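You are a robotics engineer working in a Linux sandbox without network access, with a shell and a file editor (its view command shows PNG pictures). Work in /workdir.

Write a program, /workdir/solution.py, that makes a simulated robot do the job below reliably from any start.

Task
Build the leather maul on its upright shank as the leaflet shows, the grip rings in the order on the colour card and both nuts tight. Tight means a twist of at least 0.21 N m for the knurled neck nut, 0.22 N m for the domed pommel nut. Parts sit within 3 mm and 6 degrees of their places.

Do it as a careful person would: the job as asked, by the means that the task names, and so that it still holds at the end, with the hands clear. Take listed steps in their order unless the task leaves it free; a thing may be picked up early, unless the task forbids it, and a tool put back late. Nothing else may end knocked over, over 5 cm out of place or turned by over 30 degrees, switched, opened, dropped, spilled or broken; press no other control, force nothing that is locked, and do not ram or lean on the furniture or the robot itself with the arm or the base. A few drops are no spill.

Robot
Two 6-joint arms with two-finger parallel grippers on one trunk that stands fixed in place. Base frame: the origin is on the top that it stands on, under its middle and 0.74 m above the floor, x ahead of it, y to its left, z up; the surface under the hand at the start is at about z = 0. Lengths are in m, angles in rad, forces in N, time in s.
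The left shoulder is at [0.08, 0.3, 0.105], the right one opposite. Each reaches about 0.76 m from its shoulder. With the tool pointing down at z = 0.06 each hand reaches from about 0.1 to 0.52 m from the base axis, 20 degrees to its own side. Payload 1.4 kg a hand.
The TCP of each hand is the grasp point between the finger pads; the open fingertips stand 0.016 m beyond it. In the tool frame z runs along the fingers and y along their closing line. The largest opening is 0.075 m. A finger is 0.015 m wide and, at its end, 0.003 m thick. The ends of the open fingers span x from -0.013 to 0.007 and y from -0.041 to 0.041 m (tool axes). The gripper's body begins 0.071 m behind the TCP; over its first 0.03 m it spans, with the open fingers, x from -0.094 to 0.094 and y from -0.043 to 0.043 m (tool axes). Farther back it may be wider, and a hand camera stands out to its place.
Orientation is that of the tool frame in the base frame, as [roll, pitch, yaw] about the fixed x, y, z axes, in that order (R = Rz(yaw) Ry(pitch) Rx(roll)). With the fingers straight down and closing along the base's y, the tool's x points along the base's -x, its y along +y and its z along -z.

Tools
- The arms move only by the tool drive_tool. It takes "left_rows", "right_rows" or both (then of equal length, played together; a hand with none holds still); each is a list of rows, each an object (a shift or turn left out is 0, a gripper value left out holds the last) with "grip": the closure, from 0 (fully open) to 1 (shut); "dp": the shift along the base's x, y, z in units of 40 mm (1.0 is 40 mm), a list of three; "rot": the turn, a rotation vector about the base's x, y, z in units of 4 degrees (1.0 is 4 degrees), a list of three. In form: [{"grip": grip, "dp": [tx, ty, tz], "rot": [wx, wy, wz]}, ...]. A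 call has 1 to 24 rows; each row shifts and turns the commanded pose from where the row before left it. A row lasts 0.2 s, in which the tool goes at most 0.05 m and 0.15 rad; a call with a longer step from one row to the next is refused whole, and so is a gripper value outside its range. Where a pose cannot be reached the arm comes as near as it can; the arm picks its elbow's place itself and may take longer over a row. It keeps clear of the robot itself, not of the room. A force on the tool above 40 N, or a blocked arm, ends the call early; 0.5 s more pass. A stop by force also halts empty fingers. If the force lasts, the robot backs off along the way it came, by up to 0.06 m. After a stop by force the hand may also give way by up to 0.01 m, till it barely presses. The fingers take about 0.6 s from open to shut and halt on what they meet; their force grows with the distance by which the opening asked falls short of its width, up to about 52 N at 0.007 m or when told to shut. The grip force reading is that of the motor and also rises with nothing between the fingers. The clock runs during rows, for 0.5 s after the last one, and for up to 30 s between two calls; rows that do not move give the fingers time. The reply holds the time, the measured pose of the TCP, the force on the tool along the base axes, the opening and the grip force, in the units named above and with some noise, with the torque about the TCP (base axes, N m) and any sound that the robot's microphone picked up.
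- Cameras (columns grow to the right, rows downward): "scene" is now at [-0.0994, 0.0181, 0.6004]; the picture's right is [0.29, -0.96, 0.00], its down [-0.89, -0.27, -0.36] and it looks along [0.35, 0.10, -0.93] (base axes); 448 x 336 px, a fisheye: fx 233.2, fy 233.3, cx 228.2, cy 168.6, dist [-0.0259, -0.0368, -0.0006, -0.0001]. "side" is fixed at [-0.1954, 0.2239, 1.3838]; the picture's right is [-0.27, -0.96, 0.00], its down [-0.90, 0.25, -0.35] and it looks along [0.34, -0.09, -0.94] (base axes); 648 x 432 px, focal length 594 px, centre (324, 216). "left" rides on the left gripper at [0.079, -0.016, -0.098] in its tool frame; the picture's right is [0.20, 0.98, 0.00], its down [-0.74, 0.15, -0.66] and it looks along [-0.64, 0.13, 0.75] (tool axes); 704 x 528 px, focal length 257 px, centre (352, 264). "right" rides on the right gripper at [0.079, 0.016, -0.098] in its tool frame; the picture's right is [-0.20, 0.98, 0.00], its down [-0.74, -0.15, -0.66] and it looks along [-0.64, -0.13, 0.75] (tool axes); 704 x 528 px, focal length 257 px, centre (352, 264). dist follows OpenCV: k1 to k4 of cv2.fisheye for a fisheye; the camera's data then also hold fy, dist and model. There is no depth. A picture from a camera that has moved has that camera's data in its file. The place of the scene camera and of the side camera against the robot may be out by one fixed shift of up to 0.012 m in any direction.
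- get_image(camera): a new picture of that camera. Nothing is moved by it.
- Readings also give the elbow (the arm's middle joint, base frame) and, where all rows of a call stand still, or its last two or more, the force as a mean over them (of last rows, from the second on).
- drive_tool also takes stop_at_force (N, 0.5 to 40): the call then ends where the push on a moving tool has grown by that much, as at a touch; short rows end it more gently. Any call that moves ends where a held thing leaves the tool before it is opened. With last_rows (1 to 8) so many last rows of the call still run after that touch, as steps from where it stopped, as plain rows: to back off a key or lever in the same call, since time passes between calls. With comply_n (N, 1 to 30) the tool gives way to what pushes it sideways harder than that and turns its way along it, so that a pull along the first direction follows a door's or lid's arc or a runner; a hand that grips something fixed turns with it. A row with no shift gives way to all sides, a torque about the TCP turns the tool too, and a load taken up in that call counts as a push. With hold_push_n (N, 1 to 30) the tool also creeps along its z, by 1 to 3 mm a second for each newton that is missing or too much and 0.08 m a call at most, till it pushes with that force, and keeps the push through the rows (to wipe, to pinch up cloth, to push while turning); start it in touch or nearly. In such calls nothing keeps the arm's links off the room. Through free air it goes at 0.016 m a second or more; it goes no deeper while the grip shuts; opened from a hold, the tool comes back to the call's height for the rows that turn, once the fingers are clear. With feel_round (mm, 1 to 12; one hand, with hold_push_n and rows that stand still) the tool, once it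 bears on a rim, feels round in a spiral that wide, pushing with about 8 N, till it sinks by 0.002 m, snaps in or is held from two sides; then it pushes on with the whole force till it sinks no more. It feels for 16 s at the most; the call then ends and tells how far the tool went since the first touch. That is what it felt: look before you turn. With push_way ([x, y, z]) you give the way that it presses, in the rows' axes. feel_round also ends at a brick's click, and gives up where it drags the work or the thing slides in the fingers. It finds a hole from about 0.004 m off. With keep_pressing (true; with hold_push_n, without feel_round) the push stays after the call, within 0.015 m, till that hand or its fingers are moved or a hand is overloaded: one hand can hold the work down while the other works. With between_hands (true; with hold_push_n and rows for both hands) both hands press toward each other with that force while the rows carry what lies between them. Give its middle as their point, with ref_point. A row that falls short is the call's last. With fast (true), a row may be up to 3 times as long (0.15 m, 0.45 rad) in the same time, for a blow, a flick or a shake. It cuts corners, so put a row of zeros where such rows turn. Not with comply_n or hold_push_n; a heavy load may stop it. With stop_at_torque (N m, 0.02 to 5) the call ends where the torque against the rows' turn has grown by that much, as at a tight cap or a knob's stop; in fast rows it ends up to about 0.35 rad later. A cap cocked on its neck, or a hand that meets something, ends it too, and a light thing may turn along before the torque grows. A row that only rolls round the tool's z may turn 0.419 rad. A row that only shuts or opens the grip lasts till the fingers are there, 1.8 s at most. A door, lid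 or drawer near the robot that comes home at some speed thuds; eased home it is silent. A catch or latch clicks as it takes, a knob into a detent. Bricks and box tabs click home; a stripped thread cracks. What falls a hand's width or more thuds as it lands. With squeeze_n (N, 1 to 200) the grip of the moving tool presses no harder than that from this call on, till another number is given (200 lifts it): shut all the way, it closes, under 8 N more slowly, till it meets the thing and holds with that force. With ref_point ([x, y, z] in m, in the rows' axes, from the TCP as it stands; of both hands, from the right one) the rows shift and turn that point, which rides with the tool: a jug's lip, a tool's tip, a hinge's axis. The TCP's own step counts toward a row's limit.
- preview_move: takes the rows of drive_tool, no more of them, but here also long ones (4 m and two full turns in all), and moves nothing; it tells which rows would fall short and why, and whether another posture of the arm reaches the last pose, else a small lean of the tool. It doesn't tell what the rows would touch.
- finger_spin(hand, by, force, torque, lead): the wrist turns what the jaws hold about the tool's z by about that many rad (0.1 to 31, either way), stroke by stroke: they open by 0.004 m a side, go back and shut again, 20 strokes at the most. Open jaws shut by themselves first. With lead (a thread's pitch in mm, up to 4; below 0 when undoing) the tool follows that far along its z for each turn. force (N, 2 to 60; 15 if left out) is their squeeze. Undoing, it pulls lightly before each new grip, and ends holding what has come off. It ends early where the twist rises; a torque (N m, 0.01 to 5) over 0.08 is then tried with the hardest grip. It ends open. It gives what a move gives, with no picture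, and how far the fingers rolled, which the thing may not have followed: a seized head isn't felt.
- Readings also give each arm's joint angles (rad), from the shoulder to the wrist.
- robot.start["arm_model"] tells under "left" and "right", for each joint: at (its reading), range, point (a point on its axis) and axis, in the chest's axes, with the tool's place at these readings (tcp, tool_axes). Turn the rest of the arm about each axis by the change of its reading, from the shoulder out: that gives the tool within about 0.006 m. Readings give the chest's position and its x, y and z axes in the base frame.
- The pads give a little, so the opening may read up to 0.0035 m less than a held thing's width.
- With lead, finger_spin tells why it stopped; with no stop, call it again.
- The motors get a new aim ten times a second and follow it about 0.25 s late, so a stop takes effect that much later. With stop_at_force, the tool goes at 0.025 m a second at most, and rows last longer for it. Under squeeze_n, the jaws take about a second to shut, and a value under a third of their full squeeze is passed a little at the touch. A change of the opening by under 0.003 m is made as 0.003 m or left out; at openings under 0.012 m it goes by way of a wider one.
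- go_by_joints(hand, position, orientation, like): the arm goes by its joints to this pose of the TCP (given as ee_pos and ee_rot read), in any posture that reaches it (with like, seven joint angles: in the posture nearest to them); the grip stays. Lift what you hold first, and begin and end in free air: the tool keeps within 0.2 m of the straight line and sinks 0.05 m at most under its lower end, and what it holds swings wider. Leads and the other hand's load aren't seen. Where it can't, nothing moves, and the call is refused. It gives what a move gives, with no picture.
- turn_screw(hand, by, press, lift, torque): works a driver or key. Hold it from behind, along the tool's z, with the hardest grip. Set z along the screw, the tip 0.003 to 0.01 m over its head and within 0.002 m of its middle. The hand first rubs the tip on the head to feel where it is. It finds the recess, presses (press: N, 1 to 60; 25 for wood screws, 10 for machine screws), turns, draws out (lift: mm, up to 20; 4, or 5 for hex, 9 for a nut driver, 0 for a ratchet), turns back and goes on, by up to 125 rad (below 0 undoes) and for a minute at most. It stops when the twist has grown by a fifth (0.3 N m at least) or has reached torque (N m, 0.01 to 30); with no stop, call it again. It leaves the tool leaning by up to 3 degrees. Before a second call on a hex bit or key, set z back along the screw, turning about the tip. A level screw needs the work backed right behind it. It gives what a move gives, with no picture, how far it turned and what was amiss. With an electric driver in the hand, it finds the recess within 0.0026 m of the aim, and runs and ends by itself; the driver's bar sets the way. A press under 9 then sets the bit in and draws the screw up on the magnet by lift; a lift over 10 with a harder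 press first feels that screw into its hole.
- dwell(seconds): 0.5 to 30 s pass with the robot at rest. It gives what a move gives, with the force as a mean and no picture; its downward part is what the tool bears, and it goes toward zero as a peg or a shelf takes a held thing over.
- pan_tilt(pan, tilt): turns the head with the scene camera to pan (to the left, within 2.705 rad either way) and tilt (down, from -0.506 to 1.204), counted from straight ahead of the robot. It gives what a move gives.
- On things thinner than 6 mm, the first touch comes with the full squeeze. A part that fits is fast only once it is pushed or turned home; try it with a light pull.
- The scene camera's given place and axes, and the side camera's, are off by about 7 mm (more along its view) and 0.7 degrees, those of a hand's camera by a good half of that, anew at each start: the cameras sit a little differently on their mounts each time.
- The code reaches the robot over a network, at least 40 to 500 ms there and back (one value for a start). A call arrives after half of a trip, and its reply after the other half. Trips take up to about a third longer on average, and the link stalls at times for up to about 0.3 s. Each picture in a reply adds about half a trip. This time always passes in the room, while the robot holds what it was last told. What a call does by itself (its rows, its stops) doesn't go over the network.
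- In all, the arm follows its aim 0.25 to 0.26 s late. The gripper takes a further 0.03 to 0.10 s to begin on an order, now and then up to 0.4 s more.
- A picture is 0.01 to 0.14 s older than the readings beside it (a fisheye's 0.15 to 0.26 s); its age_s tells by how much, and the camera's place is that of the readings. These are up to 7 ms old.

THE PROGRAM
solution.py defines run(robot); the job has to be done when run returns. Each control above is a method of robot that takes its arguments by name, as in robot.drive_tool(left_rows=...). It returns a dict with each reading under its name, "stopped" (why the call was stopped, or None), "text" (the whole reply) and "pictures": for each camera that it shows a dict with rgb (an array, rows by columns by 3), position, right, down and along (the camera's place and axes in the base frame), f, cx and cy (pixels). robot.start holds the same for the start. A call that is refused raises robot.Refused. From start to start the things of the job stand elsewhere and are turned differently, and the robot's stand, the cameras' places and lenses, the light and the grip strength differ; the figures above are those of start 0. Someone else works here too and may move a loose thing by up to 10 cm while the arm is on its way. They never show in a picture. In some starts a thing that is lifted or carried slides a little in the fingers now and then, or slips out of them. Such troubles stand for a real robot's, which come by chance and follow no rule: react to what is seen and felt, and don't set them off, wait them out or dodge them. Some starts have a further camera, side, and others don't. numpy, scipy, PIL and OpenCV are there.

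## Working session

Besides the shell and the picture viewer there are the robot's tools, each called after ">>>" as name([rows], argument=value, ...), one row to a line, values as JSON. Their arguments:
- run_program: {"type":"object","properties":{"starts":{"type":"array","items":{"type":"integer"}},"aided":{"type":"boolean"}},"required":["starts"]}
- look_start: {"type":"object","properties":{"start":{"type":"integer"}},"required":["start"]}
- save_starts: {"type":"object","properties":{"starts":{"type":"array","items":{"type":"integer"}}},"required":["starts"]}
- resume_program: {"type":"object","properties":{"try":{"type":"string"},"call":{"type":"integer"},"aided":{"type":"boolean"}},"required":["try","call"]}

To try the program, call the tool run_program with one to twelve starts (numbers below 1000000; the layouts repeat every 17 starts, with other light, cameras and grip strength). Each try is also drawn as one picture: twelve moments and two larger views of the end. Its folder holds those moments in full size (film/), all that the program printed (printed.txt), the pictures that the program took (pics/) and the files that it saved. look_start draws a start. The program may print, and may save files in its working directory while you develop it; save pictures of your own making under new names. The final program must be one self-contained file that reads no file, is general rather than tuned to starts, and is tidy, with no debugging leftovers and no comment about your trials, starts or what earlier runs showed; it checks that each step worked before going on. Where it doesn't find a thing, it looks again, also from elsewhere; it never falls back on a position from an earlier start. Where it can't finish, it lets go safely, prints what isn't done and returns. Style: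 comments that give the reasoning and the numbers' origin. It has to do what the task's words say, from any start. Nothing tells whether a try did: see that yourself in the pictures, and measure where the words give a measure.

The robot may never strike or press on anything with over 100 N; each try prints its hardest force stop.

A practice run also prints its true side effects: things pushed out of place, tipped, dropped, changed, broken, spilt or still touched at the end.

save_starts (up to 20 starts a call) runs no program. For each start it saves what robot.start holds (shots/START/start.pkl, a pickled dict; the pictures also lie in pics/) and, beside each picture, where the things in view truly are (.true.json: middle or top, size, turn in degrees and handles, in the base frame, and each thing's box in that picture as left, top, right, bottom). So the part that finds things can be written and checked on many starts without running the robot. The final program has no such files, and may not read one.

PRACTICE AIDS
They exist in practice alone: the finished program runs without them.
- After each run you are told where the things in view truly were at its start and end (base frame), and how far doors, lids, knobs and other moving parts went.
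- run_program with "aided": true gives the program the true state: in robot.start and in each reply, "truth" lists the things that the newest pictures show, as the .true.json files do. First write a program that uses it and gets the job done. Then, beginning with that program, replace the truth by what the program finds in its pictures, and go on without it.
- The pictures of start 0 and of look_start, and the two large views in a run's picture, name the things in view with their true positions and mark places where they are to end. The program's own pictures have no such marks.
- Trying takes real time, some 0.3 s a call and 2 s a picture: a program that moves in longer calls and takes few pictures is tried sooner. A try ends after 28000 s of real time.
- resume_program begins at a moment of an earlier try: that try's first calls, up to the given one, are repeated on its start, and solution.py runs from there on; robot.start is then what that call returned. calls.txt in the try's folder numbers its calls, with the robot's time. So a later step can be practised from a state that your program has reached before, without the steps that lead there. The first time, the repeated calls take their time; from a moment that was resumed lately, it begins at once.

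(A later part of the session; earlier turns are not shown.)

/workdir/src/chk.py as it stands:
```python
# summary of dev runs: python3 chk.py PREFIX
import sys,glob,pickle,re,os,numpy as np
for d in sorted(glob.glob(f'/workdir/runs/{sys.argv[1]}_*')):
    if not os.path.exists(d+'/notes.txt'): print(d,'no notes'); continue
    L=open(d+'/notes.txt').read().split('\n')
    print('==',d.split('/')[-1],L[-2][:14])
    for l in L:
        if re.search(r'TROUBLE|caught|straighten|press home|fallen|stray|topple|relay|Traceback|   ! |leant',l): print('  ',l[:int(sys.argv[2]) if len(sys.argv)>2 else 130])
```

>>> run_program(starts=[155,170,171,173,174,175], aided=true)

```text
start 155: the program ran to its end; ended at 1563 s after 959 calls; force stops 0; side effects: none; picture: runs/044_start155/film.png
truly, at the start (base frame, m): maul head middle [0.239, 0.142, 0.03], turned 40.0 degrees; wide brass washer middle [0.166, 0.026, 0.004], turned -8.0 degrees; leather grip ring middle [0.232, -0.024, 0.005], turned 77.0 degrees; leather grip ring middle [0.133, 0.24, 0.005], turned 98.0 degrees; leather grip ring middle [0.191, -0.181, 0.005], turned 82.0 degrees; leather grip ring middle [0.331, 0.36, 0.005], turned 130.0 degrees; leather grip ring middle [0.249, 0.231, 0.005], turned 44.0 degrees; leather grip ring middle [0.306, -0.204, 0.005], turned -89.0 degrees; leather grip ring middle [0.34, -0.13, 0.005], turned -31.0 degrees; leather grip ring middle [0.401, -0.038, 0.005], turned 154.0 degrees; leather grip ring middle [0.472, 0.051, 0.005], turned 124.0 degrees; small brass washer middle [0.395, -0.321, 0.004], turned 101.0 degrees; knurled neck nut middle [0.137, -0.085, 0.007], turned -55.0 degrees; domed pommel nut middle [0.417, -0.109, 0.011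], turned -25.0 degrees; colour card middle [0.539, 0.269, 0.068], turned -107.0 degrees; leaflet middle [0.586, -0.221, 0.133], turned -90.0 degrees
truly, at the end (base frame, m): maul head middle [0.33, 0.011, 0.05], turned 20.0 degrees; wide brass washer middle [0.331, 0.01, 0.084], turned 60.0 degrees; leather grip ring middle [0.33, 0.01, 0.137], turned 65.0 degrees; leather grip ring middle [0.33, 0.01, 0.177], turned 35.0 degrees; leather grip ring middle [0.33, 0.01, 0.167], turned 107.0 degrees; leather grip ring middle [0.33, 0.01, 0.107], turned 69.0 degrees; leather grip ring middle [0.331, 0.01, 0.147], turned 21.0 degrees; leather grip ring middle [0.331, 0.01, 0.157], turned -76.0 degrees; leather grip ring middle [0.33, 0.01, 0.127], turned -23.0 degrees; leather grip ring middle [0.331, 0.01, 0.117], turned 114.0 degrees; leather grip ring middle [0.33, 0.011, 0.187], turned 105.0 degrees; small brass washer middle [0.33, 0.011, 0.195], turned 150.0 degrees; knurled neck nut middle [0.33, 0.01, 0.095], turned -18.0 degrees; domed pommel nut middle [0.33, 0.01, 0.21], turned -4.0 degrees; colour card middle [0.539, 0.269, 0.068], turned -107.0 degrees; maul shank middle [0.33, 0.01, 0.11], turned -91.0 degrees
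Trying again: the neck nut is no longer where it was.
Trying again: the right arm was stopped (stopped in row 4 (right hand): the held thing left the tool; the commanded pose is now the measured one).
Trying again: the pommel nut is no longer where it was.
end [1563.0, 959] 109 977

start 170: the program ran to its end; ended at 1532 s after 891 calls; force stops 0; side effects: none; picture: runs/044_start170/film.png
truly, at the start (base frame, m): maul head middle [0.38, 0.026, 0.03], turned 109.0 degrees; wide brass washer middle [0.238, 0.388, 0.004], turned 100.0 degrees; leather grip ring middle [0.274, -0.277, 0.005], turned 88.0 degrees; leather grip ring middle [0.303, 0.229, 0.005], turned -41.0 degrees; leather grip ring middle [0.251, -0.084, 0.005], turned 87.0 degrees; leather grip ring middle [0.48, 0.016, 0.005], turned 152.0 degrees; leather grip ring middle [0.252, 0.16, 0.005], turned 106.0 degrees; leather grip ring middle [0.024, -0.145, 0.005], turned 115.0 degrees; leather grip ring middle [0.133, 0.181, 0.005], turned 146.0 degrees; leather grip ring middle [0.248, -0.142, 0.005], turned -154.0 degrees; leather grip ring middle [0.375, 0.152, 0.005], turned -72.0 degrees; small brass washer middle [0.141, -0.277, 0.004], turned -141.0 degrees; knurled neck nut middle [0.275, -0.212, 0.007], turned -41.0 degrees; domed pommel nut middle [0.154, 0.087, 0.011], turned 161.0 degrees; colour card middle [0.473, 0.358, 0.068], turned -107.0 degrees; leaflet middle [0.521, -0.262, 0.133], turned -91.0 degrees
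truly, at the end (base frame, m): maul head middle [0.28, 0.06, 0.05], turned 105.0 degrees; wide brass washer middle [0.28, 0.06, 0.084], turned -15.0 degrees; leather grip ring middle [0.28, 0.06, 0.107], turned 163.0 degrees; leather grip ring middle [0.28, 0.06, 0.117], turned -74.0 degrees; leather grip ring middle [0.28, 0.06, 0.127], turned 95.0 degrees; leather grip ring middle [0.28, 0.059, 0.137], turned 142.0 degrees; leather grip ring middle [0.28, 0.06, 0.147], turned 120.0 degrees; leather grip ring middle [0.28, 0.059, 0.157], turned -20.0 degrees; leather grip ring middle [0.28, 0.06, 0.167], turned 120.0 degrees; leather grip ring middle [0.28, 0.06, 0.177], turned -162.0 degrees; leather grip ring middle [0.279, 0.06, 0.187], turned -98.0 degrees; small brass washer middle [0.28, 0.06, 0.195], turned -58.0 degrees; knurled neck nut middle [0.28, 0.06, 0.095], turned -39.0 degrees; domed pommel nut middle [0.28, 0.06, 0.21], turned 123.0 degrees; colour card middle [0.473, 0.358, 0.068], turned -107.0 degrees; leaflet middle [0.521, -0.262, 0.133], turned -91.0 degrees
Trying again: the right arm was stopped (stopped in row 5 (right hand): the held thing left the tool; the commanded pose is now the measured one).
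Trying again: the ring is no longer where it was.
end [1532.3, 891] 101 905

start 171: the program ran to its end; ended at 1467 s after 833 calls; force stops 0; side effects: none; picture: runs/044_start171/film.png
truly, at the start (base frame, m): maul head middle [0.104, -0.107, 0.03], turned -146.0 degrees; wide brass washer middle [0.224, -0.103, 0.004], turned 180.0 degrees; leather grip ring middle [0.361, -0.323, 0.005], turned 68.0 degrees; leather grip ring middle [0.391, 0.062, 0.005], turned 27.0 degrees; leather grip ring middle [0.326, -0.191, 0.005], turned -138.0 degrees; leather grip ring middle [0.235, 0.266, 0.005], turned -165.0 degrees; leather grip ring middle [0.195, 0.028, 0.005], turned 8.0 degrees; leather grip ring middle [0.335, -0.254, 0.005], turned -127.0 degrees; leather grip ring middle [0.222, 0.201, 0.005], turned 150.0 degrees; leather grip ring middle [0.352, -0.089, 0.005], turned -88.0 degrees; leather grip ring middle [0.358, 0.133, 0.005], turned 156.0 degrees; small brass washer middle [0.368, -0.034, 0.004], turned 54.0 degrees; knurled neck nut middle [0.253, -0.369, 0.007], turned 105.0 degrees; domed pommel nut middle [0.291, -0.115, 0.011], turned -105.0 degrees; colour card middle [0.416, 0.291, 0.068], turned -53.0 degrees; leaflet middle [0.536, -0.234, 0.133], turned -91.0 degrees
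truly, at the end (base frame, m): maul head middle [0.28, 0.01, 0.05], turned -138.0 degrees; wide brass washer middle [0.28, 0.01, 0.084], turned 137.0 degrees; leather grip ring middle [0.28, 0.01, 0.107], turned 128.0 degrees; leather grip ring middle [0.28, 0.01, 0.117], turned 8.0 degrees; leather grip ring middle [0.28, 0.01, 0.167], turned -108.0 degrees; leather grip ring middle [0.28, 0.01, 0.157], turned -161.0 degrees; leather grip ring middle [0.28, 0.01, 0.147], turned -17.0 degrees; leather grip ring middle [0.279, 0.01, 0.137], turned -103.0 degrees; leather grip ring middle [0.28, 0.01, 0.127], turned 132.0 degrees; leather grip ring middle [0.28, 0.01, 0.177], turned -93.0 degrees; leather grip ring middle [0.28, 0.01, 0.187], turned 129.0 degrees; small brass washer middle [0.28, 0.01, 0.195], turned -10.0 degrees; knurled neck nut middle [0.28, 0.01, 0.095], turned -171.0 degrees; domed pommel nut middle [0.28, 0.01, 0.21], turned -116.0 degrees; colour card middle [0.416, 0.291, 0.068], turned -53.0 degrees; leaflet middle [0.536, -0.234, 0.133], turned -91.0 degrees
Trying again: the ring is no longer where it was.
Trying again: the ring is no longer where it was.
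end [1466.8, 833] 94 863

start 173: the program ran to its end; ended at 1471 s after 920 calls; force stops 0; side effects: none; picture: runs/044_start173/film.png
truly, at the start (base frame, m): maul head middle [0.437, 0.109, 0.03], turned -86.0 degrees; wide brass washer middle [0.434, 0.273, 0.004], turned 121.0 degrees; leather grip ring middle [0.345, -0.192, 0.005], turned -80.0 degrees; leather grip ring middle [0.219, 0.285, 0.005], turned -69.0 degrees; leather grip ring middle [0.336, -0.126, 0.005], turned -22.0 degrees; leather grip ring middle [0.229, -0.048, 0.005], turned -139.0 degrees; leather grip ring middle [0.331, 0.337, 0.005], turned 38.0 degrees; leather grip ring middle [0.101, -0.133, 0.005], turned -145.0 degrees; leather grip ring middle [0.496, 0.04, 0.005], turned 71.0 degrees; leather grip ring middle [0.418, -0.286, 0.005], turned -34.0 degrees; leather grip ring middle [0.196, 0.063, 0.005], turned 82.0 degrees; small brass washer middle [0.241, 0.007, 0.004], turned 3.0 degrees; knurled neck nut middle [0.164, -0.143, 0.007], turned -163.0 degrees; domed pommel nut middle [0.439, -0.199, 0.011], turned 19.0 degrees; leaflet middle [0.599, -0.24, 0.133], turned -90.0 degrees; colour card middle [0.603, 0.175, 0.068], turned -85.0 degrees
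truly, at the end (base frame, m): maul head middle [0.33, 0.009, 0.05], turned -108.0 degrees; wide brass washer middle [0.33, 0.01, 0.084], turned 34.0 degrees; leather grip ring middle [0.33, 0.01, 0.107], turned -67.0 degrees; leather grip ring middle [0.33, 0.01, 0.177], turned -171.0 degrees; leather grip ring middle [0.33, 0.01, 0.167], turned -15.0 degrees; leather grip ring middle [0.33, 0.009, 0.137], turned -124.0 degrees; leather grip ring middle [0.33, 0.01, 0.147], turned -18.0 degrees; leather grip ring middle [0.33, 0.009, 0.157], turned -96.0 degrees; leather grip ring middle [0.33, 0.009, 0.127], turned 53.0 degrees; leather grip ring middle [0.33, 0.01, 0.117], turned 13.0 degrees; leather grip ring middle [0.33, 0.01, 0.187], turned 84.0 degrees; small brass washer middle [0.33, 0.01, 0.195], turned -18.0 degrees; knurled neck nut middle [0.33, 0.01, 0.095], turned -86.0 degrees; domed pommel nut middle [0.33, 0.01, 0.21], turned 26.0 degrees; maul shank middle [0.33, 0.01, 0.11], turned -91.0 degrees
Trying again: the fingers did not close on the neck nut.
end [1471.0, 920] 101 965

start 174: the program ran to its end; ended at 1418 s after 837 calls; force stops 0; side effects: none; picture: runs/044_start174/film.png
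truly, at the start (base frame, m): maul head middle [0.201, 0.102, 0.03], turned -121.0 degrees; wide brass washer middle [0.267, 0.332, 0.004], turned -169.0 degrees; leather grip ring middle [0.37, 0.066, 0.005], turned 16.0 degrees; leather grip ring middle [0.266, 0.397, 0.005], turned -3.0 degrees; leather grip ring middle [0.443, -0.019, 0.005], turned -35.0 degrees; leather grip ring middle [0.381, 0.327, 0.005], turned 155.0 degrees; leather grip ring middle [0.421, 0.477, 0.005], turned 155.0 degrees; leather grip ring middle [0.216, -0.026, 0.005], turned -69.0 degrees; leather grip ring middle [0.452, 0.143, 0.005], turned -148.0 degrees; leather grip ring middle [0.313, -0.002, 0.005], turned 76.0 degrees; leather grip ring middle [0.255, 0.475, 0.005], turned -47.0 degrees; small brass washer middle [0.438, -0.076, 0.004], turned -174.0 degrees; knurled neck nut middle [0.285, 0.088, 0.007], turned 94.0 degrees; domed pommel nut middle [0.144, -0.049, 0.011], turned -96.0 degrees; maul shank middle [0.33, 0.21, 0.11], turned -90.0 degrees; colour card middle [0.606, 0.422, 0.068], turned -92.0 degrees
truly, at the end (base frame, m): maul head middle [0.33, 0.211, 0.05], turned -51.0 degrees; wide brass washer middle [0.33, 0.211, 0.084], turned 135.0 degrees; leather grip ring middle [0.33, 0.21, 0.137], turned 33.0 degrees; leather grip ring middle [0.33, 0.21, 0.177], turned -72.0 degrees; leather grip ring middle [0.33, 0.21, 0.127], turned -3.0 degrees; leather grip ring middle [0.33, 0.21, 0.107], turned 136.0 degrees; leather grip ring middle [0.33, 0.21, 0.147], turned 100.0 degrees; leather grip ring middle [0.33, 0.21, 0.157], turned -27.0 degrees; leather grip ring middle [0.33, 0.21, 0.167], turned 176.0 degrees; leather grip ring middle [0.33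, 0.21, 0.117], turned 112.0 degrees; leather grip ring middle [0.33, 0.21, 0.187], turned -113.0 degrees; small brass washer middle [0.33, 0.21, 0.195], turned -153.0 degrees; knurled neck nut middle [0.33, 0.21, 0.095], turned 106.0 degrees; domed pommel nut middle [0.33, 0.21, 0.21], turned -61.0 degrees; maul shank middle [0.33, 0.21, 0.11], turned -91.0 degrees
end [1418.0, 837] 89 866

start 175: the program ran to its end; ended at 1334 s after 842 calls; force stops 0; side effects: none; picture: runs/044_start175/film.png
truly, at the start (base frame, m): maul head middle [0.294, 0.128, 0.03], turned -82.0 degrees; wide brass washer middle [0.128, 0.069, 0.004], turned 164.0 degrees; leather grip ring middle [0.152, -0.152, 0.005], turned -142.0 degrees; leather grip ring middle [0.268, 0.417, 0.005], turned -33.0 degrees; leather grip ring middle [0.274, -0.249, 0.005], turned -50.0 degrees; leather grip ring middle [0.442, 0.256, 0.005], turned 35.0 degrees; leather grip ring middle [0.27, 0.274, 0.005], turned -180.0 degrees; leather grip ring middle [0.236, 0.008, 0.005], turned 116.0 degrees; leather grip ring middle [0.34, 0.237, 0.005], turned -122.0 degrees; leather grip ring middle [0.153, -0.086, 0.005], turned 150.0 degrees; leather grip ring middle [0.181, 0.163, 0.005], turned -40.0 degrees; small brass washer middle [0.352, -0.085, 0.004], turned 10.0 degrees; knurled neck nut middle [0.408, -0.046, 0.007], turned -16.0 degrees; domed pommel nut middle [0.283, -0.128, 0.011], turned 178.0 degrees; leaflet middle [0.558, -0.312, 0.133], turned -92.0 degrees; colour card middle [0.575, 0.171, 0.068], turned -74.0 degrees
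truly, at the end (base frame, m): maul head middle [0.33, 0.01, 0.05], turned -90.0 degrees; wide brass washer middle [0.33, 0.011, 0.084], turned 94.0 degrees; leather grip ring middle [0.33, 0.011, 0.107], turned -111.0 degrees; leather grip ring middle [0.33, 0.01, 0.177], turned -126.0 degrees; leather grip ring middle [0.33, 0.01, 0.127], turned -30.0 degrees; leather grip ring middle [0.33, 0.011, 0.137], turned -7.0 degrees; leather grip ring middle [0.33, 0.01, 0.147], turned 119.0 degrees; leather grip ring middle [0.331, 0.01, 0.157], turned 119.0 degrees; leather grip ring middle [0.331, 0.01, 0.167], turned -157.0 degrees; leather grip ring middle [0.33, 0.01, 0.117], turned 179.0 degrees; leather grip ring middle [0.33, 0.01, 0.187], turned -31.0 degrees; small brass washer middle [0.33, 0.01, 0.195], turned -9.0 degrees; knurled neck nut middle [0.33, 0.01, 0.095], turned -31.0 degrees; domed pommel nut middle [0.33, 0.01, 0.21], turned 174.0 degrees; leaflet middle [0.558, -0.312, 0.133], turned -92.0 degrees; maul shank middle [0.33, 0.01, 0.11], turned -91.0 degrees
Trying again: the fingers did not close on the wide washer.
Trying again: the fingers did not close on the ring.
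end [1334.3, 842] 97 796
```

```bash
cd /workdir/src; python3 chk.py 044 | cut -c1-170 | head -60
```

```text
== 044_start155 [1557s #956]  
   [158s #89] caught [ 1.48  2.11 32.77] 7.502 [-0.8 -1.8  1.1]
   [183s #102] straighten 7.6
   [194s #106] straighten 7.6
   [204s #109] straighten 7.6
   [274s #156] TROUBLE the neck nut is no longer where it was
   [635s #378] relay [ 0.4  -0.04] [0.42 0.12] [-10.09  10.   -26.56  10.  ]
   [960s #602] relay [0.13 0.24] [0.16 0.2 ] [  0.56 -28.    -2.97 -28.  ]
   [1133s #713]    ! drive_tool stopped in row 4 (right hand): the held thing left the tool; the commanded pose is now the measured o
   [1133s #713] TROUBLE the right arm was stopped (stopped in row 4 (right hand): the held thing left the tool; the commanded pose is
   [1153s #723] TROUBLE the pommel nut is no longer where it was
   [1213s #748] fallen 5 0.047 [0.03 0.05 0.02] [1. 0. 0.]
== 044_start170 [1526s #888]  
   [152s #82] caught [ 1.52  4.3  60.75] 12.254 [-1.3 -2.3  4.3]
   [186s #100] straighten 7.5
   [198s #105] straighten 7.7
   [208s #109] straighten 7.5
   [682s #381]    ! drive_tool heard: thud stopped in row 5 (right hand): the held thing left the tool; the commanded pose is now the
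   [682s #381] TROUBLE the right arm was stopped (stopped in row 5 (right hand): the held thing left the tool; the commanded pose is 
   [906s #526] TROUBLE the ring is no longer where it was
   [1110s #651] relay [ 0.12 -0.28] [ 0.2  -0.28] [-20.32 -35.   -47.91 -35.  ]
== 044_start171 [1460s #830]  
   [702s #390] TROUBLE the ring is no longer where it was
   [923s #525] TROUBLE the ring is no longer where it was
== 044_start173 [1465s #917]  
   [151s #86] caught [ 2.29 -2.88 76.18] 11.387 [-0.7  0.8  3.1]
   [179s #103] straighten 7.6
   [189s #106] straighten 7.6
   [199s #109] straighten 7.6
   [279s #160] TROUBLE the fingers did not close on the neck nut
   [296s #168] relay [ 0.13 -0.2 ] [ 0.16 -0.2 ] [  6.72 -10.    17.   -10.  ]
== 044_start174 [1413s #834]  
== 044_start175 [1328s #839]  
   [182s #104] TROUBLE the fingers did not close on the wide washer
   [920s #592] TROUBLE the fingers did not close on the ring
```

>>> run_program(starts=[176,177,178,179,180,181,182,183,184,185,186], aided=true)

```text
start 176: the program ran to its end; ended at 1485 s after 848 calls; force stops 0; side effects: none; picture: runs/045_start176/film.png
truly, at the start (base frame, m): maul head middle [0.162, 0.064, 0.03], turned 75.0 degrees; wide brass washer middle [0.395, 0.264, 0.004], turned 158.0 degrees; leather grip ring middle [0.323, -0.263, 0.005], turned -38.0 degrees; leather grip ring middle [0.397, 0.137, 0.005], turned -122.0 degrees; leather grip ring middle [0.114, -0.009, 0.005], turned 37.0 degrees; leather grip ring middle [0.214, -0.024, 0.005], turned 87.0 degrees; leather grip ring middle [0.35, 0.344, 0.005], turned 14.0 degrees; leather grip ring middle [0.337, -0.329, 0.005], turned 51.0 degrees; leather grip ring middle [0.418, -0.055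, 0.005], turned 92.0 degrees; leather grip ring middle [0.327, -0.173, 0.005], turned -138.0 degrees; leather grip ring middle [0.318, 0.139, 0.005], turned 140.0 degrees; small brass washer middle [0.233, -0.269, 0.004], turned 4.0 degrees; knurled neck nut middle [0.248, -0.081, 0.007], turned -115.0 degrees; domed pommel nut middle [0.06, -0.112, 0.011], turned -163.0 degrees; colour card middle [0.516, 0.211, 0.068], turned -87.0 degrees; leaflet middle [0.599, -0.24, 0.133], turned -90.0 degrees
truly, at the end (base frame, m): maul head middle [0.33, 0.01, 0.05], turned 57.0 degrees; wide brass washer middle [0.33, 0.011, 0.084], turned 159.0 degrees; leather grip ring middle [0.33, 0.01, 0.137], turned 1.0 degrees; leather grip ring middle [0.33, 0.01, 0.117], turned -147.0 degrees; leather grip ring middle [0.33, 0.01, 0.167], turned -37.0 degrees; leather grip ring middle [0.33, 0.01, 0.107], turned 103.0 degrees; leather grip ring middle [0.33, 0.01, 0.147], turned -44.0 degrees; leather grip ring middle [0.33, 0.011, 0.157], turned 103.0 degrees; leather grip ring middle [0.33, 0.01, 0.127], turned 105.0 degrees; leather grip ring middle [0.33, 0.01, 0.177], turned -128.0 degrees; leather grip ring middle [0.33, 0.01, 0.187], turned 122.0 degrees; small brass washer middle [0.33, 0.01, 0.195], turned 32.0 degrees; knurled neck nut middle [0.33, 0.01, 0.095], turned -136.0 degrees; domed pommel nut middle [0.33, 0.01, 0.21], turned 165.0 degrees; colour card middle [0.516, 0.211, 0.068], turned -87.0 degrees; maul shank middle [0.33, 0.01, 0.11], turned -91.0 degrees
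Trying again: the fingers did not close on the head.
Trying again: the left arm was stopped (stopped in row 6 (left hand): the held thing left the tool; the commanded pose is now the measured one).
Trying again: the right arm was stopped (stopped in row 7 (right hand): the held thing left the tool; the commanded pose is now the measured one).
end [1484.6, 848] 96 1001

start 177: the program ran to its end; ended at 1594 s after 863 calls; force stops 0; side effects: none; picture: runs/045_start177/film.png
truly, at the start (base frame, m): maul head middle [0.464, 0.027, 0.03], turned 13.0 degrees; wide brass washer middle [0.158, 0.102, 0.004], turned -156.0 degrees; leather grip ring middle [0.387, -0.152, 0.005], turned -38.0 degrees; leather grip ring middle [0.312, 0.249, 0.005], turned -111.0 degrees; leather grip ring middle [0.396, -0.26, 0.005], turned -89.0 degrees; leather grip ring middle [0.539, 0.009, 0.005], turned -180.0 degrees; leather grip ring middle [0.349, 0.362, 0.005], turned 84.0 degrees; leather grip ring middle [0.289, 0.192, 0.005], turned -26.0 degrees; leather grip ring middle [0.379, -0.074, 0.005], turned 47.0 degrees; leather grip ring middle [0.189, -0.16, 0.005], turned 89.0 degrees; leather grip ring middle [0.235, -0.038, 0.005], turned 5.0 degrees; small brass washer middle [0.226, 0.093, 0.004], turned -123.0 degrees; knurled neck nut middle [0.23, -0.289, 0.007], turned -180.0 degrees; domed pommel nut middle [0.116, -0.04, 0.011], turned -104.0 degrees; leaflet middle [0.58, -0.269, 0.133], turned -93.0 degrees; colour card middle [0.61, 0.246, 0.068], turned -87.0 degrees
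truly, at the end (base frame, m): maul head middle [0.33, 0.009, 0.05], turned -14.0 degrees; wide brass washer middle [0.33, 0.01, 0.084], turned 127.0 degrees; leather grip ring middle [0.33, 0.01, 0.107], turned -14.0 degrees; leather grip ring middle [0.33, 0.01, 0.177], turned -150.0 degrees; leather grip ring middle [0.33, 0.01, 0.127], turned -49.0 degrees; leather grip ring middle [0.33, 0.01, 0.157], turned 175.0 degrees; leather grip ring middle [0.33, 0.01, 0.147], turned 24.0 degrees; leather grip ring middle [0.33, 0.01, 0.137], turned -43.0 degrees; leather grip ring middle [0.33, 0.01, 0.167], turned 2.0 degrees; leather grip ring middle [0.329, 0.01, 0.117], turned 116.0 degrees; leather grip ring middle [0.33, 0.01, 0.187], turned -6.0 degrees; small brass washer middle [0.33, 0.009, 0.195], turned -152.0 degrees; knurled neck nut middle [0.33, 0.01, 0.095], turned -107.0 degrees; domed pommel nut middle [0.33, 0.01, 0.21], turned -86.0 degrees; leaflet middle [0.58, -0.269, 0.133], turned -93.0 degrees; maul shank middle [0.33, 0.01, 0.11], turned -91.0 degrees
end [1594.4, 863] 95 1036

start 178: the program ran to its end; ended at 1619 s after 882 calls; force stops 0; side effects: none; picture: runs/045_start178/film.png
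truly, at the start (base frame, m): maul head middle [0.347, 0.121, 0.03], turned 58.0 degrees; wide brass washer middle [0.083, -0.099, 0.004], turned 16.0 degrees; leather grip ring middle [0.115, -0.471, 0.005], turned -175.0 degrees; leather grip ring middle [0.203, -0.077, 0.005], turned -100.0 degrees; leather grip ring middle [0.398, -0.526, 0.005], turned -161.0 degrees; leather grip ring middle [0.22, -0.163, 0.005], turned 14.0 degrees; leather grip ring middle [0.458, -0.116, 0.005], turned 98.0 degrees; leather grip ring middle [0.272, -0.322, 0.005], turned 104.0 degrees; leather grip ring middle [0.295, -0.018, 0.005], turned -15.0 degrees; leather grip ring middle [0.343, -0.297, 0.005], turned -129.0 degrees; leather grip ring middle [0.539, -0.137, 0.005], turned 167.0 degrees; small brass washer middle [0.308, -0.521, 0.004], turned -162.0 degrees; knurled neck nut middle [0.456, -0.205, 0.007], turned -53.0 degrees; domed pommel nut middle [0.392, -0.387, 0.011], turned 69.0 degrees; maul shank middle [0.33, -0.19, 0.11], turned -90.0 degrees; colour card middle [0.472, 0.081, 0.068], turned -78.0 degrees
truly, at the end (base frame, m): maul head middle [0.331, -0.19, 0.05], turned 23.0 degrees; wide brass washer middle [0.331, -0.19, 0.084], turned -76.0 degrees; leather grip ring middle [0.33, -0.19, 0.157], turned -3.0 degrees; leather grip ring middle [0.331, -0.19, 0.177], turned -154.0 degrees; leather grip ring middle [0.33, -0.191, 0.167], turned -106.0 degrees; leather grip ring middle [0.33, -0.19, 0.107], turned -40.0 degrees; leather grip ring middle [0.33, -0.19, 0.147], turned 128.0 degrees; leather grip ring middle [0.33, -0.19, 0.137], turned 150.0 degrees; leather grip ring middle [0.33, -0.19, 0.127], turned -44.0 degrees; leather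 grip ring middle [0.33, -0.19, 0.117], turned -144.0 degrees; leather grip ring middle [0.331, -0.19, 0.186], turned 168.0 degrees; small brass washer middle [0.331, -0.19, 0.195], turned -99.0 degrees; knurled neck nut middle [0.33, -0.19, 0.095], turned -110.0 degrees; domed pommel nut middle [0.33, -0.19, 0.21], turned 73.0 degrees; maul shank middle [0.33, -0.19, 0.11], turned -91.0 degrees; leaflet middle [0.599, -0.44, 0.133], turned -90.0 degrees
Trying again: the right arm was stopped (stopped in row 6 (right hand): the held thing left the tool; the commanded pose is now the measured one).
end [1618.6, 882] 92 1169

start 179: the program ran to its end; ended at 1435 s after 881 calls; force stops 0; side effects: none; picture: runs/045_start179/film.png
truly, at the start (base frame, m): maul head middle [0.387, -0.168, 0.03], turned -8.0 degrees; wide brass washer middle [0.226, 0.26, 0.004], turned -120.0 degrees; leather grip ring middle [0.448, -0.382, 0.005], turned 78.0 degrees; leather grip ring middle [0.446, 0.135, 0.005], turned 10.0 degrees; leather grip ring middle [0.407, 0.017, 0.005], turned 156.0 degrees; leather grip ring middle [0.41, -0.065, 0.005], turned -147.0 degrees; leather grip ring middle [0.368, 0.195, 0.005], turned 118.0 degrees; leather grip ring middle [0.456, -0.247, 0.005], turned 153.0 degrees; leather grip ring middle [0.135, 0.007, 0.005], turned 22.0 degrees; leather grip ring middle [0.27, -0.125, 0.005], turned 166.0 degrees; leather grip ring middle [0.235, 0.171, 0.005], turned 148.0 degrees; small brass washer middle [0.294, 0.119, 0.004], turned 20.0 degrees; knurled neck nut middle [0.368, -0.295, 0.007], turned 108.0 degrees; domed pommel nut middle [0.143, -0.079, 0.011], turned -36.0 degrees; colour card middle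 [0.482, 0.279, 0.068], turned -102.0 degrees; leaflet middle [0.599, -0.24, 0.133], turned -90.0 degrees
truly, at the end (base frame, m): maul head middle [0.33, 0.009, 0.05], turned 17.0 degrees; wide brass washer middle [0.329, 0.01, 0.084], turned -174.0 degrees; leather grip ring middle [0.33, 0.01, 0.107], turned 137.0 degrees; leather grip ring middle [0.33, 0.01, 0.177], turned -59.0 degrees; leather grip ring middle [0.33, 0.01, 0.167], turned 141.0 degrees; leather grip ring middle [0.33, 0.01, 0.157], turned -113.0 degrees; leather grip ring middle [0.33, 0.01, 0.147], turned 88.0 degrees; leather grip ring middle [0.33, 0.01, 0.137], turned -167.0 degrees; leather grip ring middle [0.331, 0.01, 0.127], turned 50.0 degrees; leather grip ring middle [0.33, 0.01, 0.117], turned -172.0 degrees; leather grip ring middle [0.33, 0.01, 0.187], turned 124.0 degrees; small brass washer middle [0.33, 0.01, 0.195], turned 7.0 degrees; knurled neck nut middle [0.33, 0.01, 0.095], turned 129.0 degrees; domed pommel nut middle [0.33, 0.01, 0.21], turned -29.0 degrees; colour card middle [0.482, 0.279, 0.068], turned -102.0 degrees; maul shank middle [0.33, 0.01, 0.11], turned -91.0 degrees
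Trying again: the ring is no longer where it was.
Trying again: the left arm finds no free way.
Trying again: the right arm finds no free way.
Trying again: the left arm finds no free way.
Trying again: the left arm finds no free way.
end [1435.1, 881] 99 1069

start 180: the program ran to its end; ended at 1431 s after 879 calls; force stops 0; side effects: none; picture: runs/045_start180/film.png
truly, at the start (base frame, m): maul head middle [0.387, 0.275, 0.03], turned -87.0 degrees; wide brass washer middle [0.27, 0.169, 0.004], turned -90.0 degrees; leather grip ring middle [0.23, -0.092, 0.005], turned -176.0 degrees; leather grip ring middle [0.233, 0.089, 0.005], turned -10.0 degrees; leather grip ring middle [0.256, -0.031, 0.005], turned -129.0 degrees; leather grip ring middle [0.306, 0.363, 0.005], turned -43.0 degrees; leather grip ring middle [0.174, 0.084, 0.005], turned -129.0 degrees; leather grip ring middle [0.434, 0.086, 0.005], turned -39.0 degrees; leather grip ring middle [0.51, 0.27, 0.005], turned -70.0 degrees; leather grip ring middle [0.497, 0.117, 0.005], turned 120.0 degrees; leather grip ring middle [0.135, 0.205, 0.005], turned 90.0 degrees; small brass washer middle [0.403, -0.052, 0.004], turned -39.0 degrees; knurled neck nut middle [0.414, 0.145, 0.007], turned 173.0 degrees; domed pommel nut middle [0.132, -0.071, 0.011], turned -152.0 degrees; leaflet middle [0.573, -0.231, 0.133], turned -89.0 degrees; colour card middle [0.62, 0.218, 0.068], turned -103.0 degrees
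truly, at the end (base frame, m): maul head middle [0.33, 0.061, 0.05], turned -125.0 degrees; wide brass washer middle [0.33, 0.061, 0.084], turned -101.0 degrees; leather grip ring middle [0.33, 0.06, 0.137], turned -153.0 degrees; leather grip ring middle [0.33, 0.06, 0.177], turned 4.0 degrees; leather grip ring middle [0.33, 0.06, 0.127], turned -133.0 degrees; leather grip ring middle [0.33, 0.06, 0.107], turned -104.0 degrees; leather grip ring middle [0.33, 0.06, 0.147], turned -140.0 degrees; leather grip ring middle [0.33, 0.06, 0.157], turned -27.0 degrees; leather grip ring middle [0.33, 0.06, 0.167], turned -113.0 degrees; leather grip ring middle [0.33, 0.06, 0.117], turned 99.0 degrees; leather grip ring middle [0.33, 0.06, 0.187], turned -7.0 degrees; small brass washer middle [0.33, 0.06, 0.195], turned -27.0 degrees; knurled neck nut middle [0.33, 0.06, 0.095], turned 130.0 degrees; domed pommel nut middle [0.33, 0.06, 0.21], turned -115.0 degrees; maul shank middle [0.33, 0.06, 0.11], turned -91.0 degrees; leaflet middle [0.573, -0.231, 0.133], turned -89.0 degrees
Trying again: the pommel nut is no longer where it was.
end [1431.1, 879] 89 987

start 181: the program ran to its end; ended at 2000 s after 1060 calls; force stops 0; side effects: none; picture: runs/045_start181/film.png
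truly, at the start (base frame, m): maul head middle [0.24, 0.085, 0.03], turned -54.0 degrees; wide brass washer middle [0.423, 0.137, 0.004], turned -96.0 degrees; leather grip ring middle [0.206, -0.326, 0.005], turned -14.0 degrees; leather grip ring middle [0.502, 0.216, 0.005], turned -112.0 degrees; leather grip ring middle [0.273, -0.178, 0.005], turned 121.0 degrees; leather grip ring middle [0.351, 0.281, 0.005], turned -110.0 degrees; leather grip ring middle [0.344, 0.349, 0.005], turned 68.0 degrees; leather grip ring middle [0.431, -0.168, 0.005], turned 67.0 degrees; leather grip ring middle [0.357, -0.163, 0.005], turned -98.0 degrees; leather grip ring middle [0.312, -0.241, 0.005], turned 131.0 degrees; leather grip ring middle [0.398, 0.204, 0.005], turned -157.0 degrees; small brass washer middle [0.398, -0.081, 0.004], turned 158.0 degrees; knurled neck nut middle [0.158, -0.26, 0.007], turned -112.0 degrees; domed pommel nut middle [0.423, 0.035, 0.011], turned -88.0 degrees; leaflet middle [0.594, -0.218, 0.133], turned -91.0 degrees; colour card middle [0.626, 0.14, 0.068], turned -98.0 degrees
truly, at the end (base frame, m): maul head middle [0.33, 0.01, 0.05], turned -75.0 degrees; wide brass washer middle [0.33, 0.01, 0.084], turned -135.0 degrees; leather grip ring middle [0.33, 0.009, 0.157], turned -33.0 degrees; leather grip ring middle [0.33, 0.01, 0.117], turned -152.0 degrees; leather grip ring middle [0.33, 0.01, 0.167], turned 136.0 degrees; leather grip ring middle [0.33, 0.01, 0.137], turned 173.0 degrees; leather grip ring middle [0.331, 0.01, 0.147], turned 6.0 degrees; leather grip ring middle [0.33, 0.009, 0.107], turned 96.0 degrees; leather grip ring middle [0.33, 0.01, 0.127], turned -90.0 degrees; leather grip ring middle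 [0.33, 0.01, 0.177], turned 163.0 degrees; leather grip ring middle [0.33, 0.01, 0.187], turned 165.0 degrees; small brass washer middle [0.33, 0.01, 0.195], turned 127.0 degrees; knurled neck nut middle [0.33, 0.01, 0.095], turned -5.0 degrees; domed pommel nut middle [0.33, 0.01, 0.21], turned -42.0 degrees; maul shank middle [0.33, 0.01, 0.11], turned -91.0 degrees; leaflet middle [0.594, -0.218, 0.133], turned -91.0 degrees
Trying again: the neck nut is no longer where it was.
Trying again: the neck nut is no longer where it was.
Trying again: the ring does not go on the shank.
end [1999.5, 1060] 124 1162

start 182: the program ran to its end; ended at 1549 s after 868 calls; force stops 0; side effects: none; picture: runs/045_start182/film.png
truly, at the start (base frame, m): maul head middle [0.377, 0.168, 0.03], turned 76.0 degrees; wide brass washer middle [0.263, 0.327, 0.004], turned -28.0 degrees; leather grip ring middle [0.258, 0.092, 0.005], turned -47.0 degrees; leather grip ring middle [0.15, -0.083, 0.005], turned -26.0 degrees; leather grip ring middle [0.348, -0.114, 0.005], turned -39.0 degrees; leather grip ring middle [0.465, 0.166, 0.005], turned -109.0 degrees; leather grip ring middle [0.533, 0.093, 0.005], turned -179.0 degrees; leather grip ring middle [0.14, 0.195, 0.005], turned -62.0 degrees; leather grip ring middle [0.384, -0.206, 0.005], turned 47.0 degrees; leather grip ring middle [0.425, 0.072, 0.005], turned 155.0 degrees; small brass washer middle [0.281, -0.128, 0.004], turned 41.0 degrees; knurled neck nut middle [0.208, 0.15, 0.007], turned -16.0 degrees; domed pommel nut middle [0.181, 0.069, 0.011], turned -71.0 degrees; leaflet middle [0.578, -0.242, 0.133], turned -88.0 degrees; colour card middle [0.612, 0.227, 0.068],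 turned -87.0 degrees; maul shank middle [0.33, 0.01, 0.11], turned -90.0 degrees
truly, at the end (base frame, m): maul head middle [0.33, 0.01, 0.05], turned 51.0 degrees; wide brass washer middle [0.33, 0.01, 0.084], turned -83.0 degrees; leather grip ring middle [0.33, 0.01, 0.157], turned -145.0 degrees; leather grip ring middle [0.33, 0.01, 0.117], turned -48.0 degrees; leather grip ring middle [0.33, 0.01, 0.127], turned 3.0 degrees; leather grip ring middle [0.33, 0.01, 0.107], turned -24.0 degrees; leather grip ring middle [0.33, 0.01, 0.147], turned -138.0 degrees; leather grip ring middle [0.33, 0.011, 0.137], turned 157.0 degrees; leather grip ring middle [0.33, 0.01, 0.167], turned -152.0 degrees; leather grip ring middle [0.33, 0.01, 0.177], turned 77.0 degrees; leather grip ring middle [0.33, 0.01, 0.187], turned 138.0 degrees; small brass washer middle [0.33, 0.01, 0.195], turned 54.0 degrees; knurled neck nut middle [0.33, 0.01, 0.095], turned -58.0 degrees; domed pommel nut middle [0.33, 0.01, 0.21], turned -117.0 degrees; leaflet middle [0.578, -0.242, 0.133], turned -88.0 degrees; maul shank middle [0.33, 0.01, 0.11], turned -91.0 degrees
end [1549.2, 868] 96 1014

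start 183: the program ran to its end; ended at 1458 s after 814 calls; force stops 0; side effects: none; picture: runs/045_start183/film.png
truly, at the start (base frame, m): maul head middle [0.162, 0.131, 0.03], turned 25.0 degrees; wide brass washer middle [0.464, -0.106, 0.004], turned 34.0 degrees; leather grip ring middle [0.139, -0.161, 0.005], turned -13.0 degrees; leather grip ring middle [0.235, -0.15, 0.005], turned -99.0 degrees; leather grip ring middle [0.402, -0.566, 0.005], turned -133.0 degrees; leather grip ring middle [0.176, -0.218, 0.005], turned -178.0 degrees; leather grip ring middle [0.409, 0.17, 0.005], turned -16.0 degrees; leather grip ring middle [0.352, -0.083, 0.005], turned -70.0 degrees; leather grip ring middle [0.197, 0.023, 0.005], turned -164.0 degrees; leather grip ring middle [0.442, -0.195, 0.005], turned -32.0 degrees; leather grip ring middle [0.369, -0.333, 0.005], turned -118.0 degrees; small brass washer middle [0.333, -0.501, 0.004], turned 174.0 degrees; knurled neck nut middle [0.225, -0.559, 0.007], turned 157.0 degrees; domed pommel nut middle [0.297, -0.337, 0.011], turned -22.0 degrees; maul shank middle [0.33, -0.19, 0.11], turned -90.0 degrees; leaflet middle [0.555, -0.499, 0.133], turned -95.0 degrees
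truly, at the end (base frame, m): maul head middle [0.329, -0.19, 0.05], turned -34.0 degrees; wide brass washer middle [0.33, -0.19, 0.084], turned 41.0 degrees; leather grip ring middle [0.329, -0.19, 0.157], turned -138.0 degrees; leather grip ring middle [0.33, -0.19, 0.117], turned -83.0 degrees; leather grip ring middle [0.329, -0.19, 0.167], turned -77.0 degrees; leather grip ring middle [0.329, -0.19, 0.137], turned -117.0 degrees; leather grip ring middle [0.33, -0.19, 0.147], turned -50.0 degrees; leather grip ring middle [0.33, -0.19, 0.107], turned -22.0 degrees; leather grip ring middle [0.33, -0.19, 0.127], turned 148.0 degrees; leather grip ring middle [0.329, -0.19, 0.177], turned -77.0 degrees; leather grip ring middle [0.329, -0.19, 0.187], turned -93.0 degrees; small brass washer middle [0.33, -0.19, 0.195], turned -131.0 degrees; knurled neck nut middle [0.33, -0.19, 0.095], turned -145.0 degrees; domed pommel nut middle [0.33, -0.19, 0.21], turned 2.0 degrees; maul shank middle [0.33, -0.19, 0.11], turned -91.0 degrees; leaflet middle [0.555, -0.499, 0.133], turned -95.0 degrees
end [1458.0, 814] 89 973

start 184: the program ran to its end; ended at 1387 s after 835 calls; force stops 0; side effects: none; picture: runs/045_start184/film.png
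truly, at the start (base frame, m): maul head middle [0.334, 0.575, 0.03], turned -81.0 degrees; wide brass washer middle [0.137, 0.498, 0.004], turned -81.0 degrees; leather grip ring middle [0.275, 0.111, 0.005], turned 138.0 degrees; leather grip ring middle [0.194, 0.195, 0.005], turned 104.0 degrees; leather grip ring middle [0.234, 0.021, 0.005], turned -177.0 degrees; leather grip ring middle [0.426, 0.491, 0.005], turned 120.0 degrees; leather grip ring middle [0.285, 0.319, 0.005], turned -43.0 degrees; leather grip ring middle [0.435, 0.334, 0.005], turned 91.0 degrees; leather grip ring middle [0.413, 0.122, 0.005], turned -151.0 degrees; leather grip ring middle [0.265, -0.039, 0.005], turned -40.0 degrees; leather grip ring middle [0.513, 0.249, 0.005], turned -86.0 degrees; small brass washer middle [0.371, -0.005, 0.004], turned 151.0 degrees; knurled neck nut middle [0.145, 0.046, 0.007], turned -118.0 degrees; domed pommel nut middle [0.35, 0.06, 0.011], turned 166.0 degrees; maul shank middle [0.33, 0.21, 0.11], turned -90.0 degrees; colour card middle [0.622, 0.416, 0.068], turned -102.0 degrees
truly, at the end (base frame, m): maul head middle [0.33, 0.21, 0.05], turned -145.0 degrees; wide brass washer middle [0.331, 0.21, 0.084], turned -55.0 degrees; leather grip ring middle [0.33, 0.21, 0.157], turned 99.0 degrees; leather grip ring middle [0.33, 0.21, 0.177], turned 81.0 degrees; leather grip ring middle [0.33, 0.21, 0.127], turned -140.0 degrees; leather grip ring middle [0.33, 0.21, 0.137], turned 72.0 degrees; leather grip ring middle [0.33, 0.21, 0.147], turned -33.0 degrees; leather grip ring middle [0.33, 0.21, 0.107], turned 62.0 degrees; leather grip ring middle [0.33, 0.21, 0.167], turned -172.0 degrees; leather grip ring middle [0.33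, 0.21, 0.117], turned 0.0 degrees; leather grip ring middle [0.33, 0.21, 0.187], turned -86.0 degrees; small brass washer middle [0.33, 0.21, 0.195], turned 175.0 degrees; knurled neck nut middle [0.33, 0.21, 0.095], turned -93.0 degrees; domed pommel nut middle [0.33, 0.21, 0.21], turned 157.0 degrees; maul shank middle [0.33, 0.21, 0.11], turned -91.0 degrees
end [1387.4, 835] 92 979

start 185: the program ran to its end; ended at 1477 s after 855 calls; force stops 0; side effects: none; picture: runs/045_start185/film.png
truly, at the start (base frame, m): maul head middle [0.231, 0.21, 0.03], turned 108.0 degrees; wide brass washer middle [0.464, 0.119, 0.004], turned -30.0 degrees; leather grip ring middle [0.167, -0.007, 0.005], turned 128.0 degrees; leather grip ring middle [0.44, -0.037, 0.005], turned 5.0 degrees; leather grip ring middle [0.246, -0.262, 0.005], turned -122.0 degrees; leather grip ring middle [0.387, 0.157, 0.005], turned -128.0 degrees; leather grip ring middle [0.373, 0.313, 0.005], turned 167.0 degrees; leather grip ring middle [0.224, -0.093, 0.005], turned -162.0 degrees; leather grip ring middle [0.219, 0.095, 0.005], turned -29.0 degrees; leather grip ring middle [0.302, -0.102, 0.005], turned 98.0 degrees; leather grip ring middle [0.39, -0.125, 0.005], turned -160.0 degrees; small brass washer middle [0.356, -0.225, 0.004], turned -47.0 degrees; knurled neck nut middle [0.311, -0.165, 0.007], turned -178.0 degrees; domed pommel nut middle [0.251, -0.182, 0.011], turned -158.0 degrees; colour card middle [0.579, 0.253, 0.068], turned -85.0 degrees; leaflet middle [0.599, -0.24, 0.133], turned -90.0 degrees
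truly, at the end (base frame, m): maul head middle [0.33, 0.01, 0.05], turned 81.0 degrees; wide brass washer middle [0.33, 0.01, 0.084], turned -66.0 degrees; leather grip ring middle [0.33, 0.01, 0.157], turned 148.0 degrees; leather grip ring middle [0.329, 0.01, 0.177], turned 24.0 degrees; leather grip ring middle [0.33, 0.01, 0.167], turned -102.0 degrees; leather grip ring middle [0.33, 0.01, 0.137], turned -154.0 degrees; leather grip ring middle [0.33, 0.01, 0.147], turned 115.0 degrees; leather grip ring middle [0.329, 0.01, 0.107], turned -144.0 degrees; leather grip ring middle [0.33, 0.01, 0.127], turned -13.0 degrees; leather grip ring middle [0.331, 0.01, 0.117], turned 108.0 degrees; leather grip ring middle [0.33, 0.01, 0.187], turned -179.0 degrees; small brass washer middle [0.33, 0.01, 0.195], turned -11.0 degrees; knurled neck nut middle [0.33, 0.01, 0.095], turned 179.0 degrees; domed pommel nut middle [0.33, 0.01, 0.21], turned -167.0 degrees; maul shank middle [0.33, 0.01, 0.11], turned -91.0 degrees
end [1477.1, 855] 88 1074

start 186: the program ran to its end; ended at 1694 s after 911 calls; force stops 0; side effects: none; picture: runs/045_start186/film.png
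truly, at the start (base frame, m): maul head middle [0.142, 0.083, 0.03], turned 40.0 degrees; wide brass washer middle [0.389, 0.019, 0.004], turned -51.0 degrees; leather grip ring middle [0.409, -0.365, 0.005], turned 28.0 degrees; leather grip ring middle [0.313, 0.195, 0.005], turned -167.0 degrees; leather grip ring middle [0.293, -0.433, 0.005], turned 78.0 degrees; leather grip ring middle [0.234, 0.093, 0.005], turned -127.0 degrees; leather grip ring middle [0.304, -0.004, 0.005], turned -169.0 degrees; leather grip ring middle [0.154, -0.37, 0.005], turned 29.0 degrees; leather grip ring middle [0.407, 0.117, 0.005], turned -51.0 degrees; leather grip ring middle [0.248, -0.047, 0.005], turned -175.0 degrees; leather grip ring middle [0.441, -0.075, 0.005], turned -21.0 degrees; small brass washer middle [0.15, -0.222, 0.004], turned 87.0 degrees; knurled neck nut middle [0.25, -0.332, 0.007], turned -109.0 degrees; domed pommel nut middle [0.27, -0.505, 0.011], turned 19.0 degrees; leaflet middle [0.549, -0.39, 0.133], turned -90.0 degrees; maul shank middle [0.28, -0.14, 0.11], turned -90.0 degrees
truly, at the end (base frame, m): maul head middle [0.28, -0.14, 0.05], turned -16.0 degrees; wide brass washer middle [0.28, -0.14, 0.084], turned -44.0 degrees; leather grip ring middle [0.28, -0.14, 0.137], turned 58.0 degrees; leather grip ring middle [0.28, -0.14, 0.117], turned 151.0 degrees; leather grip ring middle [0.28, -0.14, 0.167], turned 138.0 degrees; leather grip ring middle [0.28, -0.14, 0.107], turned -141.0 degrees; leather grip ring middle [0.28, -0.14, 0.147], turned 176.0 degrees; leather grip ring middle [0.28, -0.14, 0.157], turned -174.0 degrees; leather grip ring middle [0.28, -0.14, 0.127], turned -88.0 degrees; leather grip ring middle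 [0.28, -0.14, 0.177], turned -174.0 degrees; leather grip ring middle [0.28, -0.14, 0.187], turned -44.0 degrees; small brass washer middle [0.28, -0.14, 0.195], turned 132.0 degrees; knurled neck nut middle [0.28, -0.14, 0.095], turned -49.0 degrees; domed pommel nut middle [0.28, -0.14, 0.21], turned 74.0 degrees; maul shank middle [0.28, -0.14, 0.11], turned -91.0 degrees; leaflet middle [0.549, -0.39, 0.133], turned -90.0 degrees
Trying again: the fingers did not close on the ring.
end [1694.1, 911] 105 1082
```

```bash
cd /workdir/src; python3 chk.py 045 | grep -v "straighten 7" | cut -c1-150 | head -90; cp p0_head.txt p?_*.py ../dev/src_v4/
```

```text
== 045_start176 [1478s #845]  
   [145s #62] TROUBLE the fingers did not close on the head
   [259s #125]    ! drive_tool stopped in row 6 (left hand): the held thing left the tool; the commanded pose is now the measured one
   [259s #125] TROUBLE the left arm was stopped (stopped in row 6 (left hand): the held thing left the tool; the commanded pose is no
   [1077s #624]    ! drive_tool stopped in row 7 (right hand): the held thing left the tool; the commanded pose is now the measured o
   [1077s #624] TROUBLE the right arm was stopped (stopped in row 7 (right hand): the held thing left the tool; the commanded pose is
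== 045_start177 [1588s #860]  
   [195s #96] caught [ 2.48 -3.14 60.6 ] 11.929 [-2.5  3.   6.1]
== 045_start178 [1614s #879]  
   [834s #449]    ! drive_tool heard: thud stopped in row 6 (right hand): the held thing left the tool; the commanded pose is now the
   [834s #449] TROUBLE the right arm was stopped (stopped in row 6 (right hand): the held thing left the tool; the commanded pose is 
== 045_start179 [1429s #878]  
   [606s #356] TROUBLE the ring is no longer where it was
   [840s #514] relay [0.41 0.02] [0.36 0.16] [ 31.44  10.   -25.    10.  ]
   [852s #517] TROUBLE the left arm finds no free way
   [854s #519] relay [0.41 0.02] [ 0.42 -0.1 ] [-20.58  10.    29.07  10.  ]
   [856s #520] TROUBLE the right arm finds no free way
   [859s #522] relay [0.41 0.02] [0.36 0.16] [ 45.44   0.   -46.     0.  ]
   [860s #523] TROUBLE the left arm finds no free way
   [864s #525] relay [0.41 0.02] [0.36 0.16] [-31.56  10.   -25.    10.  ]
   [921s #559] fallen 5 0.686 [0.36 0.16 0.01] [0. 0. 1.]
   [986s #601] TROUBLE the left arm finds no free way
== 045_start180 [1425s #876]  
   [1041s #651] TROUBLE the pommel nut is no longer where it was
== 045_start181 [1992s #1057] 
   [267s #129] relay [ 0.15 -0.26] [ 0.18 -0.24] [-24.35 -20.    19.6  -20.  ]
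   [333s #159] TROUBLE the neck nut is no longer where it was
   [345s #163] relay [ 0.14 -0.33] [ 0.16 -0.22] [-32.41 -35.   -24.31 -35.  ]
   [354s #168] TROUBLE the neck nut is no longer where it was
   [379s #181] fallen 5 0.089 [ 0.14 -0.31  0.02] [-0.5   0.87  0.  ]
   [379s #181] relay [ 0.14 -0.32] [ 0.16 -0.22] [-25.79 -35.   -24.31 -35.  ]
   [1103s #573] TROUBLE the ring does not go on the shank
== 045_start182 [1542s #865]  
   [876s #494] relay [ 0.14 -0.32] [ 0.22 -0.34] [-45.1  -35.   -91.07 -35.  ]
== 045_start183 [1453s #811]  
== 045_start184 [1382s #832]  
== 045_start185 [1470s #852]  
== 045_start186 [1688s #908]  
   [684s #346] TROUBLE the fingers did not close on the ring
   [994s #526] relay [ 0.16 -0.37] [ 0.22 -0.34] [-75.43 -10.   -20.99 -10.  ]
```

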